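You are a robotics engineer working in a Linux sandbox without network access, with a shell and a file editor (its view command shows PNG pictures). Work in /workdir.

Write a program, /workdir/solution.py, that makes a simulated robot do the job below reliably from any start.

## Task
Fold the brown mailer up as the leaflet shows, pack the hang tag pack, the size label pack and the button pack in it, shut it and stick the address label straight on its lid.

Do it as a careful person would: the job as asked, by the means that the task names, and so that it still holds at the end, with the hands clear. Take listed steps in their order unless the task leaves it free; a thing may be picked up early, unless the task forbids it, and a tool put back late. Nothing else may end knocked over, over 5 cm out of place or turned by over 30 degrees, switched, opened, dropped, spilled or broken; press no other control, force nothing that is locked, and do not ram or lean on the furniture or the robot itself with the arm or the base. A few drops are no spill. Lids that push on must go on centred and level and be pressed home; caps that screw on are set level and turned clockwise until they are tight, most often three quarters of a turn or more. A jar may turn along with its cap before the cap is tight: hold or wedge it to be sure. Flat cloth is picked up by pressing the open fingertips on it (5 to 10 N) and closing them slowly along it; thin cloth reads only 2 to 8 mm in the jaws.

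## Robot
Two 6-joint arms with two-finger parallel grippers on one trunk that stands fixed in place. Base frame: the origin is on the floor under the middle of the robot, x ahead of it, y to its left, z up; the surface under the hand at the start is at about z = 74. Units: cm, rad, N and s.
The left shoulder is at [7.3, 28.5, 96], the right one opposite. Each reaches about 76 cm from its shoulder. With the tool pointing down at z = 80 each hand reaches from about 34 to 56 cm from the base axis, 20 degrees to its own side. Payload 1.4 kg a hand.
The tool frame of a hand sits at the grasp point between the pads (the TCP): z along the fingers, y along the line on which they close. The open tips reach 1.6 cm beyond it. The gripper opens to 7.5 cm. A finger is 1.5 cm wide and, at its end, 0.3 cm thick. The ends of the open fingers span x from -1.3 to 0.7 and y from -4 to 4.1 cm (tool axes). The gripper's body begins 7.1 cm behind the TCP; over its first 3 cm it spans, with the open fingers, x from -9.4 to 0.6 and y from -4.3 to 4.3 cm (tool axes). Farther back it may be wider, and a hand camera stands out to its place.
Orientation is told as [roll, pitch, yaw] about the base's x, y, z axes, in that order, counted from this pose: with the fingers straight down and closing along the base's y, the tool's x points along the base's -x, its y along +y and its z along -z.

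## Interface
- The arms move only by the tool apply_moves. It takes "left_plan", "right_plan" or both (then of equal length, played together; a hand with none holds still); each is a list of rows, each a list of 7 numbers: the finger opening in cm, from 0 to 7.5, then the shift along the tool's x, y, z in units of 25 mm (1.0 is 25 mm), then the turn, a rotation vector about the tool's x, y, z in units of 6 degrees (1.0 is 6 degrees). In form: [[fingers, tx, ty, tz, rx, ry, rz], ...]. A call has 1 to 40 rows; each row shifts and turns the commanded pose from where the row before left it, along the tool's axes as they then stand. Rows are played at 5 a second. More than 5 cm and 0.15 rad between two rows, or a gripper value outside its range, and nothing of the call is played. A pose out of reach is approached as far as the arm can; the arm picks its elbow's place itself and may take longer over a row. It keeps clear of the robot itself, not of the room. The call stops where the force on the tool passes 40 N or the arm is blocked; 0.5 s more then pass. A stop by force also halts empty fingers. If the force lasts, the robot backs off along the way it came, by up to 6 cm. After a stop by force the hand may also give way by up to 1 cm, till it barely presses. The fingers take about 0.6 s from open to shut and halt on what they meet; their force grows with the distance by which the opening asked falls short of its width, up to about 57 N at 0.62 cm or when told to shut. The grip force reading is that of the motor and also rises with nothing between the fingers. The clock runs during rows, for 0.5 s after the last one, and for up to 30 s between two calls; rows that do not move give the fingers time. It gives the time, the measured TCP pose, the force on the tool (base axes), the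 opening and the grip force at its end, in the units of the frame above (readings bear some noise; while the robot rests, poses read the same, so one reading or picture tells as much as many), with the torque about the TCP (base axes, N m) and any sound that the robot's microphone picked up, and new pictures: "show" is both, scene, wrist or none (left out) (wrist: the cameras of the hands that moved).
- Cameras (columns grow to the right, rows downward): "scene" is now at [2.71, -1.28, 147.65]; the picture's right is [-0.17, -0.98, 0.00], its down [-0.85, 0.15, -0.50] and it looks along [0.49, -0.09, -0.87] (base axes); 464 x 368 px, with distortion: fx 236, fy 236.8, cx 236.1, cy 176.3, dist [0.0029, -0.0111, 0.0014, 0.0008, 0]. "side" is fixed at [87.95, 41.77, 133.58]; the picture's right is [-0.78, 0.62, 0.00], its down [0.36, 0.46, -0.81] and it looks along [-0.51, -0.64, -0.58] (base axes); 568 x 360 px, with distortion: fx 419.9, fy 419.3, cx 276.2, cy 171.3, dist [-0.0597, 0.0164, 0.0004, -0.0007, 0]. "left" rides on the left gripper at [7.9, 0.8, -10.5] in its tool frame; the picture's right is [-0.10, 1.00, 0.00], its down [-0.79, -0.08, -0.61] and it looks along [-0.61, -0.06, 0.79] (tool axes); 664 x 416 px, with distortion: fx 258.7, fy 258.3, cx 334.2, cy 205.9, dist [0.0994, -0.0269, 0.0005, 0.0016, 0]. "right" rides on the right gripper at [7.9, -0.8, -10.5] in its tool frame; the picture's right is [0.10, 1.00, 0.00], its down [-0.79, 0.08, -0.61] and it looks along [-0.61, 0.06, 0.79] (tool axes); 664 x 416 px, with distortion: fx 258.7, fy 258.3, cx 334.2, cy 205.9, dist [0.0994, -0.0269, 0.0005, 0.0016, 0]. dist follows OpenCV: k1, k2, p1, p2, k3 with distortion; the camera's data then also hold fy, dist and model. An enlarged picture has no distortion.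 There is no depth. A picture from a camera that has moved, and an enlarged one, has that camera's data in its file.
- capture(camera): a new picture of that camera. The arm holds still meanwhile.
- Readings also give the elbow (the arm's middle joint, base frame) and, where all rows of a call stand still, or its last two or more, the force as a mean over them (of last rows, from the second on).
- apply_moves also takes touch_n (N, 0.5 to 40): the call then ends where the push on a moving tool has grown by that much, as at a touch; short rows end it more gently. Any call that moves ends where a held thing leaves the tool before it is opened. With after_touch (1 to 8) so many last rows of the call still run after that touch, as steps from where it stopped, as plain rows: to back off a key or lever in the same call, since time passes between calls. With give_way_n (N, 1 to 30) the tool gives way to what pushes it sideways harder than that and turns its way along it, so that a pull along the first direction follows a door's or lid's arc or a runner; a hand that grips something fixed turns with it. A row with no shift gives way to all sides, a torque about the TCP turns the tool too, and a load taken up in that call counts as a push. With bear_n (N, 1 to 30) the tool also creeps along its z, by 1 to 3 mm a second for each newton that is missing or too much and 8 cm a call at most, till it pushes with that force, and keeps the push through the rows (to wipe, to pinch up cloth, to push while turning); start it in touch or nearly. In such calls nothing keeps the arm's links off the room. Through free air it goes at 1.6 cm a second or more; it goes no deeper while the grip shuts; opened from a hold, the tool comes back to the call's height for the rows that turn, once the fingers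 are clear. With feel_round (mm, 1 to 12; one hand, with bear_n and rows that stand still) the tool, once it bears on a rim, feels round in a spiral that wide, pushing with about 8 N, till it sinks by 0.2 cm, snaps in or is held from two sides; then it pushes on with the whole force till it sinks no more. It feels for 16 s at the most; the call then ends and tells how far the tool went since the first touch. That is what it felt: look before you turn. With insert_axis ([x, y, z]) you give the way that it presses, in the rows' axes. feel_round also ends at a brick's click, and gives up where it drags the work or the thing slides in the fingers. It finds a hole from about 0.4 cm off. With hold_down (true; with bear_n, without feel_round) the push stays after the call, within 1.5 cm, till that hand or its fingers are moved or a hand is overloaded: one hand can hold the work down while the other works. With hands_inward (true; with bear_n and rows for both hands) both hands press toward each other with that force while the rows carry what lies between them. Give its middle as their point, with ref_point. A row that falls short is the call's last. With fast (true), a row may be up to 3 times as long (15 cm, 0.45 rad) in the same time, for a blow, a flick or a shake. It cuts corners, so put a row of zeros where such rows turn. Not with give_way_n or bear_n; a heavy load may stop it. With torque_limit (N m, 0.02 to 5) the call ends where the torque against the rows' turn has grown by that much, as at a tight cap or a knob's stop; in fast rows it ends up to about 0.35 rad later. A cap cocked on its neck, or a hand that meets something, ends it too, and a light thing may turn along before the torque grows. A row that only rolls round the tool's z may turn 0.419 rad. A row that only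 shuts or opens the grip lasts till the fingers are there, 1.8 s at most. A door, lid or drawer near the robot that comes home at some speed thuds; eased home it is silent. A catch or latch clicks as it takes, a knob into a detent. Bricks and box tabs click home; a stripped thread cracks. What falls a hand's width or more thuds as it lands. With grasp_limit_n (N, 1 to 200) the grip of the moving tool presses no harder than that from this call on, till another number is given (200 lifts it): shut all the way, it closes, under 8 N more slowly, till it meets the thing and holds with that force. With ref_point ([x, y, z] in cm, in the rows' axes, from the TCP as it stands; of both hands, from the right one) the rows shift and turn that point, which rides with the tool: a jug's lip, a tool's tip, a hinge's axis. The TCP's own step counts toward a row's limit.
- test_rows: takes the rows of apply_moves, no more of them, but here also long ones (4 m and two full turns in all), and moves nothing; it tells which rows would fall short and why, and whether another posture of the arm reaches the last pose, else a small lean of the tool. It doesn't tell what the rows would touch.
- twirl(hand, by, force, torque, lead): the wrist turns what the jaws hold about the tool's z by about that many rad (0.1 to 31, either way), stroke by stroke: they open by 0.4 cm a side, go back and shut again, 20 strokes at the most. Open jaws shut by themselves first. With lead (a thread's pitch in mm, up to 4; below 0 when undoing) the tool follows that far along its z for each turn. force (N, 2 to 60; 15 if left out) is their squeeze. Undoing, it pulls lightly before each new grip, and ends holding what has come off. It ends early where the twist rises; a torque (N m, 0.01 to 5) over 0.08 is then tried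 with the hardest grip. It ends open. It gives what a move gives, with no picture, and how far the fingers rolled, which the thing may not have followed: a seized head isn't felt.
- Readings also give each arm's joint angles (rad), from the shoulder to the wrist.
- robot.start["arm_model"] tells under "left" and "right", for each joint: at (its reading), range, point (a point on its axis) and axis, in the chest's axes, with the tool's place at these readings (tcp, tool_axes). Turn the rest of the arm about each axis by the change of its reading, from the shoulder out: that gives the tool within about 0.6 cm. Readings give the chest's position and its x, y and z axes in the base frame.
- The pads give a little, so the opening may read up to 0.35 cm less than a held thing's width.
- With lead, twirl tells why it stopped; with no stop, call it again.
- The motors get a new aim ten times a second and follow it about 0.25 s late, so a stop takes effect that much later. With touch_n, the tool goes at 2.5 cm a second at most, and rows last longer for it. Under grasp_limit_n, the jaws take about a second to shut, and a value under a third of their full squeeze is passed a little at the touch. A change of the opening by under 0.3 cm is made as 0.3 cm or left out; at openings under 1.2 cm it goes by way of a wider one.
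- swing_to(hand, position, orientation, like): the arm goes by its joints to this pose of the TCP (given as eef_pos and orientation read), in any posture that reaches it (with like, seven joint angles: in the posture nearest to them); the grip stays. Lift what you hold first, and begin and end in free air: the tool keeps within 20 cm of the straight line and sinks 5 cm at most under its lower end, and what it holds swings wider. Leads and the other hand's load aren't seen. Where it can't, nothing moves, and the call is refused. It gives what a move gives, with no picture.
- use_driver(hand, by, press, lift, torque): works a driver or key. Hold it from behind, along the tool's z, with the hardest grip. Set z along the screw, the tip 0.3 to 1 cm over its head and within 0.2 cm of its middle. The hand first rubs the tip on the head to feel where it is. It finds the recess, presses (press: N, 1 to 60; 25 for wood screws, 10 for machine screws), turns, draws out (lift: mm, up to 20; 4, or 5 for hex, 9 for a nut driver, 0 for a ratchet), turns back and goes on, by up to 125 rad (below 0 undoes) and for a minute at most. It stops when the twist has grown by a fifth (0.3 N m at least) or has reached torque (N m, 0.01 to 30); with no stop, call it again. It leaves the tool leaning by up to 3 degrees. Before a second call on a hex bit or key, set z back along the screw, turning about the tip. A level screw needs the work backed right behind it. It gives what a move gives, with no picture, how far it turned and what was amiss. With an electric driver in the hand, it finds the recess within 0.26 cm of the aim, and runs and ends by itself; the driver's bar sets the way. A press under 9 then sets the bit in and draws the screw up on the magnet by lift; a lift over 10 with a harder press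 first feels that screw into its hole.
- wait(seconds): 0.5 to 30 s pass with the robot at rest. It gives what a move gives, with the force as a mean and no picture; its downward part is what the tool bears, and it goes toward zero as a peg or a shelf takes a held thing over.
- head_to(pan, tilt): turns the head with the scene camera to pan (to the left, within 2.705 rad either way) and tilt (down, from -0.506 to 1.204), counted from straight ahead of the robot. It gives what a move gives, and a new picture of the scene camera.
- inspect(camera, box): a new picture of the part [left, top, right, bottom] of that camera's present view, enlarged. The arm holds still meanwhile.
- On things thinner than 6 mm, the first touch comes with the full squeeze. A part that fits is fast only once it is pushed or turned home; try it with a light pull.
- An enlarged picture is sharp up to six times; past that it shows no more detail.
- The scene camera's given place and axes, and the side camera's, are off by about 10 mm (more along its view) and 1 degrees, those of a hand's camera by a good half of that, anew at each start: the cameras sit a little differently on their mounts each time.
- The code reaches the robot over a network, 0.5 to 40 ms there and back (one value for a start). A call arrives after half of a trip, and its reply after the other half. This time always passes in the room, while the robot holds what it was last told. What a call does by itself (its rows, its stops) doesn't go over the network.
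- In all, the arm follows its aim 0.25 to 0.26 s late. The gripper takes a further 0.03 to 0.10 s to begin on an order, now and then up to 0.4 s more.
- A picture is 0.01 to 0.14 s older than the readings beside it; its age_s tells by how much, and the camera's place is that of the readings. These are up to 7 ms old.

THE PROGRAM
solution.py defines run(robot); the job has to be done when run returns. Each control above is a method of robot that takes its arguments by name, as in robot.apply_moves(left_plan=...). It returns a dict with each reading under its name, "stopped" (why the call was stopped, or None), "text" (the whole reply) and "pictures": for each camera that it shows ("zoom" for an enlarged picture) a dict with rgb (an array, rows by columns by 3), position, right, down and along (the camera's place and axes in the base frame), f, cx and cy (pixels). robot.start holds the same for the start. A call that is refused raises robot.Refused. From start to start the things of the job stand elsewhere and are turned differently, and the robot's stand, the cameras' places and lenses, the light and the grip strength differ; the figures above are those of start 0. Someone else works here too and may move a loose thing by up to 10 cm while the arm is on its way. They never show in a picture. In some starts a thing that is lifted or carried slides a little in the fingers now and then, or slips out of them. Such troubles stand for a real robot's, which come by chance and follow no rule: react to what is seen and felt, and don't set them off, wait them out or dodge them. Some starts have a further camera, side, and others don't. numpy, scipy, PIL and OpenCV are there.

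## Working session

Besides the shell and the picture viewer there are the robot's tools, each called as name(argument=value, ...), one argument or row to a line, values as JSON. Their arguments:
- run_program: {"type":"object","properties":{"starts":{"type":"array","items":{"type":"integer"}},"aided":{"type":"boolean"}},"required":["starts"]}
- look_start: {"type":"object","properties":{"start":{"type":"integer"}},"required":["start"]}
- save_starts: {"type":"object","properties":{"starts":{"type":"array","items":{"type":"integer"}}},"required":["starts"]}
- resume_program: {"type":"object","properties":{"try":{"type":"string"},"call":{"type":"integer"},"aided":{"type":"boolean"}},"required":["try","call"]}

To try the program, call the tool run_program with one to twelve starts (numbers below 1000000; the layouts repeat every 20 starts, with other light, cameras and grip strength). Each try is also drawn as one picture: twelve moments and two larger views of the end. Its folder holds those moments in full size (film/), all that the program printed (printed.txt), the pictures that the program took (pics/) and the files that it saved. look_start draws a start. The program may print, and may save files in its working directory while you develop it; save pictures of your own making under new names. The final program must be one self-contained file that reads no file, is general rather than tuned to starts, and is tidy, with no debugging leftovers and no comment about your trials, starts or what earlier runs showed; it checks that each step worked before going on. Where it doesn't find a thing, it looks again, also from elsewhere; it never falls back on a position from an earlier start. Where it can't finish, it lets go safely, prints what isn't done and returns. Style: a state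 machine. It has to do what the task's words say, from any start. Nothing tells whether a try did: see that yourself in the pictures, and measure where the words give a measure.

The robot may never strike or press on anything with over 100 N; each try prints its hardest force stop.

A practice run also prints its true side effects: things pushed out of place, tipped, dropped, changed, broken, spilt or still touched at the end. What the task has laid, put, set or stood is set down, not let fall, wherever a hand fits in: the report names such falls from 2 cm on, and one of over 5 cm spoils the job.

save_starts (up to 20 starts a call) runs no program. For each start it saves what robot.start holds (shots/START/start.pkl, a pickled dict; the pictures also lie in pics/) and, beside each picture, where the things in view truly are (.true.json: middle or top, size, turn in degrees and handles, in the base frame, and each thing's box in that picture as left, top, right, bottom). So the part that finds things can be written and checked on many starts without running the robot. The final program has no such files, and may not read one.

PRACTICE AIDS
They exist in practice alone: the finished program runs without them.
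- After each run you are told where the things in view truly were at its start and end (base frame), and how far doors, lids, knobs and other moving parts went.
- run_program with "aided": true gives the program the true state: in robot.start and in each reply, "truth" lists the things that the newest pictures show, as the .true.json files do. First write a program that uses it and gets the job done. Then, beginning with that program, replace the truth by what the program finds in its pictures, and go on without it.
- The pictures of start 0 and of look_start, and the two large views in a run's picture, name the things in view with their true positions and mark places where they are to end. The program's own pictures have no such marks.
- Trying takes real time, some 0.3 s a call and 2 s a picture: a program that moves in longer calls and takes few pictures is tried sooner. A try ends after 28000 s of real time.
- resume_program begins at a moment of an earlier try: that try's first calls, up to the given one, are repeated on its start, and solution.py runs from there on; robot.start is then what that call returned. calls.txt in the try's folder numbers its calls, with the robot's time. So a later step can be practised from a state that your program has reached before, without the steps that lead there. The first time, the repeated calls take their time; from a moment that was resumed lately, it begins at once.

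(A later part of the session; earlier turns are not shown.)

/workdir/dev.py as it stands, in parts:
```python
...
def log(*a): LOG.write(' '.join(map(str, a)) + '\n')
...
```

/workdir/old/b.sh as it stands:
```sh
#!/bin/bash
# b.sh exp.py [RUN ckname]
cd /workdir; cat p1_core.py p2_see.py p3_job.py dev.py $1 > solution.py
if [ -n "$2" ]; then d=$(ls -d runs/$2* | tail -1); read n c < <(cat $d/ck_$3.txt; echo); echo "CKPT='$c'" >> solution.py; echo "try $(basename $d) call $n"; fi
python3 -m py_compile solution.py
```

```bash
cd /workdir; cat > sl.sh <<'E'
#!/bin/bash
# compact TR log
for d in runs/$1*; do echo == $d; sed -e ':a;N;$!ba;s/\n *tab/ tab/g' $d/log.txt | sed -e 's/box \[[^]]*\] //; s/  */ /g; s/; the commanded pose is now the measured one//' | cut -c1-${2:-190} | tail -n ${3:-60}; done
E
chmod +x sl.sh; ./sl.sh 115
```

```text
== runs/115_start102
RESUME 506 763.9 763.9
- 506 hold_back_up
 LOOK 527 t=793 [39.2 -4.1] -4 | pred back=86 | front=79 back=85 lfe=84 lbe=91 lo=42 li=32 rfe=85 rbe=85 ro=41 ri=34 | share 0.76
- 527 roll_wall right
 STOP 533 stopped in row 4 (right hand): the held thing left the tool
 TR 536 p24,1.3,200,r0 ro=90.3 rt=53.8 ri=120.6 -5 0 | r g=1.32 gf=2 tip=[ 2.2 -8.55 1.55] f=[ 2. -2. -18.] read=[-3. -1. 26.] tab v=7.67 z=0.590
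 STOP 537 stopped in row 2 (right hand): the held thing left the tool
 TR 539 p12,1.3,200,r0 ro=90.2 rt=55.8 ri=119.0 -4 0 | r g=1.29 gf=1 tip=[ 2.74 -8.16 2.11] f=[ 2. -1. -11.] read=[-0. -1. 15.] tab v=7.70 z=0.569
 TR 541 p12,0.95,200,r0 ro=90.4 rt=60.5 ri=119.1 -4 0 | r g=0.92 gf=6 tip=[ 2.77 -8.4 2.05] f=[ 1. -1. -10.] read=[-2. -2. 14.] tab v=8.20 z=0.496
 TR 543 p22,0.95,200,r0 ro=90.3 rt=62.2 ri=117.5 -4 0 | r g=0.89 gf=5 tip=[ 2.62 -8.64 1.8 ] f=[ 2. -1. -17.] read=[-2. 1. 24.] tab v=8.20 z=0.479
 TR 545 p29,0.95,200,r0 ro=90.1 rt=65.4 ri=114.4 -4 0 | r g=0.92 gf=6 tip=[ 2.17 -8.84 1.28] f=[ 3. -2. -23.] read=[-1. 0. 28.] tab v=8.20 z=0.448
 TR 547 p12,1.3,200,r0 ro=89.6 rt=70.2 ri=105.6 -4 0 | r g=1.32 gf=0 tip=[ 2.87 -8.33 2.01] f=[ 2. -1. -11.] read=[-1. -0. 17.] tab v=7.74 z=0.421
 TR 549 p12,0.85,200,r0 ro=90.0 rt=69.5 ri=110.6 -4 0 | r g=0.89 gf=19 tip=[ 2.87 -8.47 2.03] f=[ 1. -1. -11.] read=[-2. -1. 14.] tab v=8.21 z=0.405
 TR 551 p22,0.85,200,r0 ro=90.0 rt=69.5 ri=110.5 -4 0 | r g=0.89 gf=19 tip=[ 2.59 -8.65 1.78] f=[ 2. -1. -18.] read=[-1. 0. 22.] tab v=8.20 z=0.405
 TR 553 p29,0.85,200,r0 ro=89.9 rt=69.7 ri=110.3 -4 0 | r g=0.89 gf=19 tip=[ 2.29 -8.89 1.27] f=[ 2. -2. -22.] read=[-1. 1. 28.] tab v=8.20 z=0.404
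 TR 555 p29,1.3,200,r0 ro=89.7 rt=70.2 ri=108.5 -4 0 | r g=1.25 gf=0 tip=[ 2.29 -8.74 1.26] f=[ 4. -2. -24.] read=[-2. 3. 33.] tab v=8.06 z=0.403
 TR 557 p12,1.3,200,r0 ro=89.8 rt=69.8 ri=108.7 -4 0 | r g=1.25 gf=0 tip=[ 2.9 -8.29 2.03] f=[ 3. -1. -13.] read=[-2. 1. 18.] tab v=8.04 z=0.406
 TR 559 p12,1.3,200,r3 ro=89.8 rt=69.6 ri=108.9 -4 0 | r g=1.29 gf=0 tip=[ 2.71 -8.41 1.92] f=[ 2. -2. -10.] read=[-0. -1. 13.] tab v=8.04 z=0.408
 TR 561 p12,1.3,200,r5 ro=90.4 rt=68.7 ri=109.9 -4 0 | r g=1.32 gf=2 tip=[ 2.67 -8.45 1.88] f=[ 1. -2. -8.] read=[ 1. -2. 11.] tab v=8.05 z=0.410
 TR 563 p12,1.3,200,r7 ro=90.4 rt=68.6 ri=109.9 -4 0 | r g=1.39 gf=6 tip=[ 2.68 -8.48 1.89] f=[ 1. -2. -8.] read=[-0. -2. 11.] tab v=8.04 z=0.411
 TR 565 p22,1.3,200,r7 ro=90.4 rt=68.7 ri=109.9 -4 0 | r g=1.39 gf=6 tip=[ 2.46 -8.55 1.66] f=[ 3. -3. -16.] read=[-2. -2. 24.] tab v=8.05 z=0.410
 TR 567 p29,1.3,200,r7 ro=90.4 rt=68.7 ri=109.9 -4 0 | r g=1.39 gf=6 tip=[ 2.07 -8.79 1.14] f=[ 3. -3. -21.] read=[ 1. -2. 29.] tab v=8.05 z=0.410
 TR 569 p29,1.3,200,r9 ro=90.5 rt=68.7 ri=110.0 -4 0 | r g=1.45 gf=14 tip=[ 2.13 -8.83 1.21] f=[ 4. -3. -22.] read=[-1. -4. 32.] tab v=8.06 z=0.408
 STOP 570 stopped in row 3 (right hand): the held thing left the tool
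 TR 572 p29,1.3,200,r4 ro=90.4 rt=78.3 ri=100.9 -4 0 | r g=1.22 gf=2 tip=[ 2.45 -8.54 1.27] f=[ 1. -2. -21.] read=[ 3. -1. 30.] tab v=8.09 z=0.301
PRINT Gave up no click. Not done: locking the side walls; packing the packs; folding the lid's wings; shutting the lid; sticking the label on; pressing the label down
label in box frame [ 4.68 32.53 7.5 ] -14.0 0
END SIDE_WALLS 572 834.2
```

```bash
cd /workdir && wc -l p*.py && cat b.sh sl.sh && cat x.py
```

```text
   357 p1_core.py
   398 p2_see.py
   195 p2b_track.py
   277 p3_bench.py
   425 p4_fold.py
   547 p5_job.py
     1 poses.py
  2200 total
#!/bin/bash
# b.sh exp.py [RUN call]...
cd /workdir; cat p1_core.py p2_see.py p2b_track.py p3_bench.py p4_fold.py p5_job.py dev.py aid.py $1 > solution.py; shift
echo "CKPT=[]" >> solution.py
while [ -n "$1" ]; do d=$(ls -d runs/$1* | tail -1); read n st c < <(grep "^$2 " $d/ck.txt | tail -1); echo "CKPT+=['$c']" >> solution.py; echo "try $(basename $d) call $n $st"; shift 2; done
python3 -m py_compile solution.py
#!/bin/bash
# compact TR log
for d in runs/$1*; do echo == $d; sed -e ':a;N;$!ba;s/\n *tab/ tab/g' $d/log.txt | sed -e 's/box \[[^]]*\] //; s/  */ /g; s/; the commanded pose is now the measured one//' | cut -c1-${2:-190} | tail -n ${3:-60}; done
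TESTROWS = 0
class X(Checked):
    def note(s, tag, h):
        f = s.tr(tag, [h + ' outer', h + ' top', h + ' inner'], h, cams=('left', 'side'), hs=(h,))
        try:
            a = np.radians(np.cumsum([f[h + ' ' + k] for k in ('outer', 'top', 'inner')])); L = vec(6.31, .67, 6.29)
            log('         tab v=%.2f z=%.3f' % (8.83 + L @ np.cos(a), .15 + L @ np.sin(a)))
        except KeyError: pass
    def seat_tabs(self, h):
        hands, s = self.hands, SIDE[h]
        R0 = yawed(self.yaw) @ ahead(46) @ down(180)
        def press(force, g, limit=200, roll=0):
            if hands.clicks >= 2: return
            p, R = hands.pose(h); palm = p + R @ PALM
            R = yawed(self.yaw) @ leftward(s * roll) @ ahead(46) @ down(180)
            self.move(h, [Stop(palm - R @ PALM, R, g, -force * UP, PALM)] * 3, options=dict(grasp_limit_n=limit))
            self.note(f'p{force:.0f},{g},{limit},r{roll}', h)
        hands.clicks = 0
        press(24, 1.3); press(12, 1.3)
        if h == 'right':
            for x in ((12, .95), (22, .95), (29, .95), (12, 1.3), (12, .85), (22, .85), (29, .85), (29, 1.3)): press(*x)
        press(12, 1.3)
        for r in (3, 5, 7): press(12, 1.3, 200, r)
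        press(22, 1.3, 200, 7); press(29, 1.3, 200, 7); press(29, 1.3, 200, 9); press(29, 1.3, 200, 4)
        if hands.clicks < 2: raise GiveUp('no click')
        return True
    def do_packs(self): raise GiveUp('exp')
    def free_hands(s): pass
    def recover(s): raise GiveUp('trouble')
def run(robot): checked_run(robot, X)
```

```bash
cd /workdir && cat p1_core.py
```

```text
"""Fold a roll-end mailer, put three packs in it, shut it and stick the address label on its lid.

Lengths are in cm and angles in degrees, except for joint angles and rotation vectors (rad).
The mailer's own frame has its origin on the table under the middle of the base, u towards the
back wall, v to the left and z up.
"""
import re
from collections import Counter
from enum import Enum
from itertools import product
from typing import NamedTuple

import cv2
import numpy as np
from scipy.spatial import cKDTree
from scipy.spatial.transform import Rotation

TABLE = 74.0
PLATFORM_FRONT, PLATFORM_TOP = 15.5, 86.3        # the robot's own shoulder platform
SIDE = {"left": 1, "right": -1}
OTHER = {"left": "right", "right": "left"}
TIP = np.array([0.0, 0.0, 1.6])          # middle of the fingers' ends, in the tool frame
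CORNER = np.array([0.6, 0.0, 1.6])       # their corner on the camera's side, where the fingers are straight
PALM = np.array([0.65, 0.0, -6.2])
UP = np.array([0.0, 0.0, 1.0])
FREE = np.zeros(3)


class Trouble(Exception):
    """A step did not work."""


# ---------------------------------------------------------------- geometry

def vec(*x):
    return np.array(x, float)


def unit(v):
    return np.asarray(v, float) / np.linalg.norm(v)


def rot(w):
    return cv2.Rodrigues(np.asarray(w, float))[0]


def rotvec(R):
    return Rotation.from_matrix(R).as_rotvec()


def cos_sin(deg):
    return np.cos(np.radians(deg)), np.sin(np.radians(deg))


def wrap(deg, period=360.0):
    return (deg + period / 2) % period - period / 2


def yawed(deg):
    return rot(vec(0, 0, np.radians(deg)))


def ahead(deg):
    """Leans a downward tool so that its tip leads towards +x."""
    return rot(vec(0, -np.radians(deg), 0))


def leftward(deg):
    """Leans a downward tool so that its tip leads towards +y."""
    return rot(vec(np.radians(deg), 0, 0))


def down(camera):
    """The tool pointing down, with its camera side facing this compass direction."""
    return yawed(camera) @ np.diag([1.0, -1.0, -1.0])


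def tool(h, forward, inward, camera):
    """A tool attitude told for the left hand and mirrored for the right one; inward leans the tip towards the other hand."""
    return ahead(forward) @ leftward(-SIDE[h] * inward) @ down(SIDE[h] * camera)


def block(centre, yaw, size, spacing=np.inf):
    """The corners of an upright block, or a grid of points that fills it."""
    grid = np.meshgrid(*[np.linspace(-s / 2, s / 2, int(s / spacing) + 2) for s in size])
    return centre + np.stack(grid, -1).reshape(-1, 3) @ yawed(yaw).T


def slopes(f, x, step):
    """A function's value and its derivatives, by central differences."""
    return f(x), np.stack([(f(x + d) - f(x - d)) / (2 * d.sum()) for d in np.diag(step)], 1)


def robust_fit(linearised, start, spread, scales, noise=0.4):
    """Gauss-Newton with a shrinking outlier scale and a Gaussian prior round the start."""
    x = np.array(start, float)
    prior = np.diag(1 / np.asarray(spread, float) ** 2)
    for scale in scales:
        e, J = linearised(x)
        w = 1 / (1 + (e / scale) ** 2) ** 2 / max(noise, 2 * scale) ** 2
        x -= np.linalg.solve(J.T @ (J * w[:, None]) + prior, J.T @ (w * e) + prior @ (x - start))
    return x


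def through_pose(residual, pose_of, x):
    """Linearises a residual that depends on x only by way of a camera pose."""
    p, R = pose_of(x)
    e, by_pose = slopes(lambda d: residual(p + d[:3], rot(d[3:]) @ R), np.zeros(6), [0.06] * 3 + [0.002] * 3)
    moved = [pose_of(x + d) for d in np.eye(len(x)) * 1e-4]
    return e, by_pose @ np.array([np.r_[p1 - p, (R1 @ R.T)[[2, 0, 1], [1, 2, 0]]] for p1, R1 in moved]).T / 1e-4


# ---------------------------------------------------------------- arms

class Arm:
    """One arm's kinematics, with the errors between its motors' readings and its true pose.

    errors: six joint offsets, sag of elbow and wrist, scale of two wrist joints, a shift and a tilt
    of the whole arm, and the shift and turn of the hand camera on its mount.
    """
    JOINTS = [0, 1, 3, 4, 5, 6]
    STIFFNESS = vec(7000, 7500, 7500, 1400, 1100, 1100)      # N cm / rad
    SPREAD = np.r_[np.radians([1.5, 1.0, 1.0, 3.5, 3.5, 3.5, 0.12, 0.25, 0.5, 0.4]), [3.0] * 3, np.radians([1.0] * 2),
                   [0.5] * 3, np.radians([1.2] * 3)]
    USUAL = np.r_[np.radians([0, 0, 0, 0, 0, 0, 0.45, -0.25]), np.zeros(13)]
    # Spheres (x, y, z, radius) that cover a finger, tip first, and the rest of the hand.
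    FINGER = np.array([(0, 0.1, 1.1, 0.55), (-0.7, 0.3, -0.4, 1.1), (-0.3, 0.8, -2.5, 1.0), (-2.8, 0.8, -2.5, 1.1),
                       (-0.5, 1.4, -5.3, 1.4), (-4.2, 1.4, -5.2, 1.5), (-8, 1.4, -6.4, 1.5)])
    HAND = np.array([(-1, 3, -8, 1.8), (-1, -3, -8, 1.8), (-7.6, 3, -8, 1.8), (-7.6, -3, -8, 1.8), (-4.4, 0, -9.5, 3.1),
                     (-4.4, 0, -13, 3.1), (-4.4, 0, -16.6, 3.6), (-8.3, 0, -10, 1.5), (8.6, 0, -11.6, 2.1), (4, 0, -11.8, 0.8)])

    def __init__(self, model, chest):
        self.zero = vec(*model["at"])[self.JOINTS]
        self.limits = np.array(model["range"], float)[self.JOINTS]
        self.points = np.array(model["point"], float)[self.JOINTS] + chest
        self.axes = np.array([unit(model["axis"][j]) for j in self.JOINTS])
        self.tcp = vec(*model["tcp"]) + chest
        self.tool = Rotation.from_matrix(np.array(model["tool_axes"]).T).as_matrix()
        self.errors = np.zeros(len(self.SPREAD))

    def chain(self, q):
        """Tool place and axes, and each joint's point and axis, for an arm without errors."""
        R, t, points, axes = np.eye(3), np.zeros(3), [], []
        for point, axis, angle in zip(self.points, self.axes, q - self.zero):
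            points.append(R @ point + t)
            axes.append(R @ axis)
            R = R @ rot(axis * angle)
            t = points[-1] - R @ point
        return R @ self.tcp + t, R @ self.tool, np.array(points), np.array(axes)

    def bend(self, q, errors):
        """What the true joint angles have over the motors' ones."""
        p, R, points, axes = self.chain(q)
        masses = np.array([(points[2] + points[3]) / 2, points[3], points[4], p + R @ vec(-4, 0, -11)])
        load = [np.cross(masses[j - 2:] - points[j], -UP) @ axes[j] @ vec(0.1, 0.04, 0.04, 0.08)[j - 2:] for j in (2, 3)]
        wrist = errors[7] * load[1] + errors[8] * (q[3] - 0.6)
        return errors[:6] + vec(0, 0, errors[6] * load[0], wrist, errors[9] * (q[4] - 1.57), 0)

    def true_chain(self, q, errors):
        p, R, points, axes = self.chain(q + self.bend(q, errors) if errors.any() else q)
        tilt = rot(np.r_[errors[13:15], 0])
        shift = errors[10:13] + self.points[0] - tilt @ self.points[0]
        return tilt @ p + shift, tilt @ R, points @ tilt.T + shift, axes @ tilt.T

    def true_pose(self, q, errors=None):
        return self.true_chain(q, self.errors if errors is None else errors)[:2]

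    def spheres(self, q, g, tips=True, errors=None):
        """Centres and radii of spheres that cover the hand and the forearm."""
        p, R, points, axes = self.true_chain(q, self.errors if errors is None else errors)
        finger = self.FINGER[0 if tips else 3:] + (0, g / 2, 0, 0)
        hand = np.vstack([self.HAND, finger, finger * (1, -1, 1, 1)])
        motor = p + R @ self.HAND[6, :3] - 6.5 * axes[4]
        forearm = np.linspace(points[3], points[2], 5)
        return np.vstack([p + hand[:, :3] @ R.T, motor, forearm]), np.r_[hand[:, 3], 3.6, 4.6, [3.8] * 4]

    def platform_room(self, q):
        """How far the robot reckons an aim to be from its own platform; it holds back one that comes within a centimetre."""
        centres, radii = self.spheres(q, 7.5, errors=0 * self.errors)
        return (np.maximum(centres[:, 0] - PLATFORM_FRONT, centres[:, 2] - PLATFORM_TOP) - radii).min()

    def give_per_newton(self, q, part=TIP):
        """How far each joint's aim has to lead for a force at a part of the tool."""
        p, R, points, axes = self.chain(q)
        return np.cross(axes, p + R @ part - points) / self.STIFFNESS[:, None]

    def solve(self, p, R, seed, errors=None):
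        """Motor angles that put the true tool at a pose, and by how far they miss it (cm)."""
        best = None
        for q in (seed, vec(*seed[:3], 0.5, 1.57, 1.2), vec(*seed[:3], 0.5, 1.57, -1.2)):
            for _ in range(40):
                here, turned, points, axes = self.true_chain(q, self.errors if errors is None else errors)
                miss = np.r_[p - here, 20 * rotvec(R @ turned.T)]
                if np.linalg.norm(miss) < 0.005:
                    return q, 0.0
                J = np.r_[np.cross(axes, here - points).T, 20 * axes.T]
                dq = np.linalg.solve(J.T @ J + np.eye(6), J.T @ miss)
                q = np.clip(q + dq / max(1, np.abs(dq).max() / 0.4), *self.limits.T)
            if best is None or np.linalg.norm(miss) < best[1] - 0.1:
                best = q, np.linalg.norm(miss)
        return best


class Stop(NamedTuple):
    """A true tool pose with the fingers' opening and the force (N) that a part of it is to exert there. None keeps either."""
    p: np.ndarray
    R: np.ndarray
    g: float = None
    push: np.ndarray = FREE
    part: np.ndarray = TIP


class Hands:
    """Moves both tools through stops. The joints are springs: aim = where a hand should be + give, which makes its push."""

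    def __init__(self, robot):
        self.robot, self.last = robot, robot.start
        self.arm = {h: Arm(robot.start["arm_model"][h], vec(*robot.start["chest position"])) for h in SIDE}
        self.opening = {h: min(7.5, self.last[h + "_grip_width"]) for h in SIDE}
        self.want, self.give, self.sent, self.clicks, self.moved_last = {}, {}, {}, 0, "right"
        for h in SIDE:
            self.resync(h)

    def resync(self, h):
        self.want[h], self.give[h], self.sent[h] = self.joints(h), np.zeros(6), self.reading(h)

    def settle(self, h):
        """Counts on from where the hand has got to, under the strain that it now has."""
        q = self.joints(h)
        self.want[h], self.give[h] = q, self.want[h] + self.give[h] - q

    def joints(self, h):
        """The motors' angles, taken from the pose reading, which has less noise than theirs."""
        arm, read = self.arm[h], vec(*self.last[h + "_joint angles"])[Arm.JOINTS]
        q, miss = arm.solve(*self.reading(h), read, 0 * arm.errors)
        return q if miss < 0.05 else read

    def reading(self, h):
        turn = Rotation.from_euler("xyz", self.last[h + "_orientation"]).as_matrix()
        return vec(*self.last[h + "_eef_pos"]), turn @ down(180)

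    def pose(self, h):
        return self.arm[h].true_pose(self.joints(h))

    def goal(self, h):
        return self.arm[h].true_pose(self.want[h])

    def width(self, h):
        return self.last[h + "_grip_width"]

    def force(self, h):
        """The force that the tip exerts, by how far the joints give."""
        q = self.joints(h)
        return np.linalg.lstsq(self.arm[h].give_per_newton(q), self.want[h] + self.give[h] - q, rcond=None)[0]

    def leeway(self, h, stop, margin=0.05):
        """How much nearer to the platform a stop might be; far below zero if the joints, less a margin, do not reach it."""
        arm = self.arm[h]
        q, miss = arm.solve(stop.p, stop.R, self.want[h])
        if miss > 0.05 or np.abs(arm.limits - q[:, None]).min() < margin:
            return -100.0
        return arm.platform_room(q + arm.give_per_newton(q, stop.part) @ stop.push) - 1

    def reaches(self, h, stop, margin=0.05):
        return self.leeway(h, stop, margin) > 0

    def solve(self, h, p, R, seed):
        q, miss = self.arm[h].solve(p, R, seed)
        if miss > 1.0:
            raise Trouble(f"the {h} hand does not reach {np.round(p, 1)}")
        return q

    def move(self, step=2.0, turn=7.0, show="none", options=None, **ways):
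        """Straight lines from stop to stop; both hands' lists are played side by side."""
        ways = {h: way if isinstance(way, list) else [way] for h, way in ways.items()}
        tracks = {h: [(self.want[h], self.give[h], self.opening[h])] for h in ways}
        for stops in zip(*ways.values()):
            legs, count = {}, 1
            for h, (p, R, g, push, part) in zip(ways, stops):
                q, give, opening = tracks[h][-1]
                p0, R0 = self.arm[h].true_pose(q)
                more = 0 * give if push is None else self.arm[h].give_per_newton(self.arm[h].solve(p, R, q)[0], part) @ push - give
                legs[h] = p0, R0, p - p0, rotvec(R0.T @ R), give, more, opening if g is None else g
                need = max(np.linalg.norm(p - p0) / step, np.degrees(np.linalg.norm(legs[h][3])) / turn, abs(more).max() / 0.03)
                count = max(count, int(np.ceil(need - 0.05)))
            for h, (p0, R0, shift, swing, give, more, g) in legs.items():
                for k in np.arange(1, count + 1) / count:
                    tracks[h].append((self.solve(h, p0 + k * shift, R0 @ rot(k * swing), tracks[h][-1][0]), give + k * more, g))
        return self.play(tracks, show, options)

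    def swing(self, h, route, g):
        """Goes through free air by the joints, from one set of motor angles to the next."""
        self.play({h: [(self.want[h], self.give[h], g)] + [(q, np.zeros(6), g) for q in route]})
        self.anchor(h)

    def anchor(self, h):
        """Tells the robot a free hand's aim in absolute terms, since it shifts the aim of a hand that was held back."""
        p, R = self.arm[h].chain(self.want[h])[:2]
        try:
            self.last = self.robot.swing_to(hand=h, position=p.tolist(), like=np.insert(self.want[h], 2, 0).tolist(),
                                            orientation=Rotation.from_matrix(R @ down(180).T).as_euler("xyz").tolist())
        except self.robot.Refused:
            return
        self.sent[h] = p, R
        if self.last["stopped"]:
            self.resync(h)

    def play(self, tracks, show="none", options=None):
        """Has lists of (motor angles, give, opening) played. Card slipping past a finger ends a call; then it goes on."""
        self.moved_last = next(iter(tracks))
        while True:
            aims = {h: (self.want[h], self.give[h], self.opening[h]) for h in SIDE}
            rows, legs = self.rows(tracks)
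            for i in range(0, len(legs), 40):
                plans = {h + "_plan": rows[h][i:i + 40] for h in rows}
                self.last = self.robot.apply_moves(show=show if i + 40 >= len(legs) else "none", **plans, **(options or {}))
                self.clicks += self.last["text"].count("click")
                if self.last["stopped"]:
                    break
            else:
                return self.last
            for h in SIDE:
                self.resync(h)
            if "left the tool" not in self.last["stopped"]:
                raise Trouble(self.last["stopped"])
            reached = legs[i + int(re.search(r"row (\d+)", self.last["stopped"])[1]) - 1]
            left = legs[-1] + 1 - reached
            tracks = {h: [(self.want[h], self.give[h], 0)] + (tracks[h][reached:] if h in tracks else [aims[h]] * left) for h in SIDE}

    def rows(self, tracks):
        """The rows for each hand, and for each row the point of the tracks that it heads for."""
        rows, owners = {h: [] for h in tracks}, []
        for i in range(1, len(next(iter(tracks.values())))):
            count = 1
            while True:
                legs = {h: self.leg(h, track[i - 1], track[i], count) for h, track in tracks.items()}
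                if all(np.linalg.norm(row[1:4]) < 1.7 and np.linalg.norm(row[4:]) < 1.4 for leg, _ in legs.values() for row in leg):
                    break
                count += 1
            owners += [i] * count
            for h, (leg, end) in legs.items():
                rows[h] += leg
                self.sent[h], (self.want[h], self.give[h], self.opening[h]) = end, tracks[h][i]
        return rows, owners

    def leg(self, h, start, end, count):
        rows, (p0, R0) = [], self.sent[h]
        q0, q1 = start[0] + start[1], end[0] + end[1]
        for k in np.arange(1, count + 1) / count:
            p, R = self.arm[h].chain(q0 + k * (q1 - q0))[:2]
            rows.append(np.r_[end[2], R0.T @ (p - p0) / 2.5, np.degrees(rotvec(R0.T @ R)) / 6].tolist())
            p0, R0 = p, R
        return rows, (p0, R0)

    def rest(self, h, g=None, rows=2, show="none", options=None):
        """Stands still, to work the fingers or to let the arm settle."""
        return self.play({h: [(self.want[h], self.give[h], self.opening[h] if g is None else g)] * (rows + 1)}, show, options)
```

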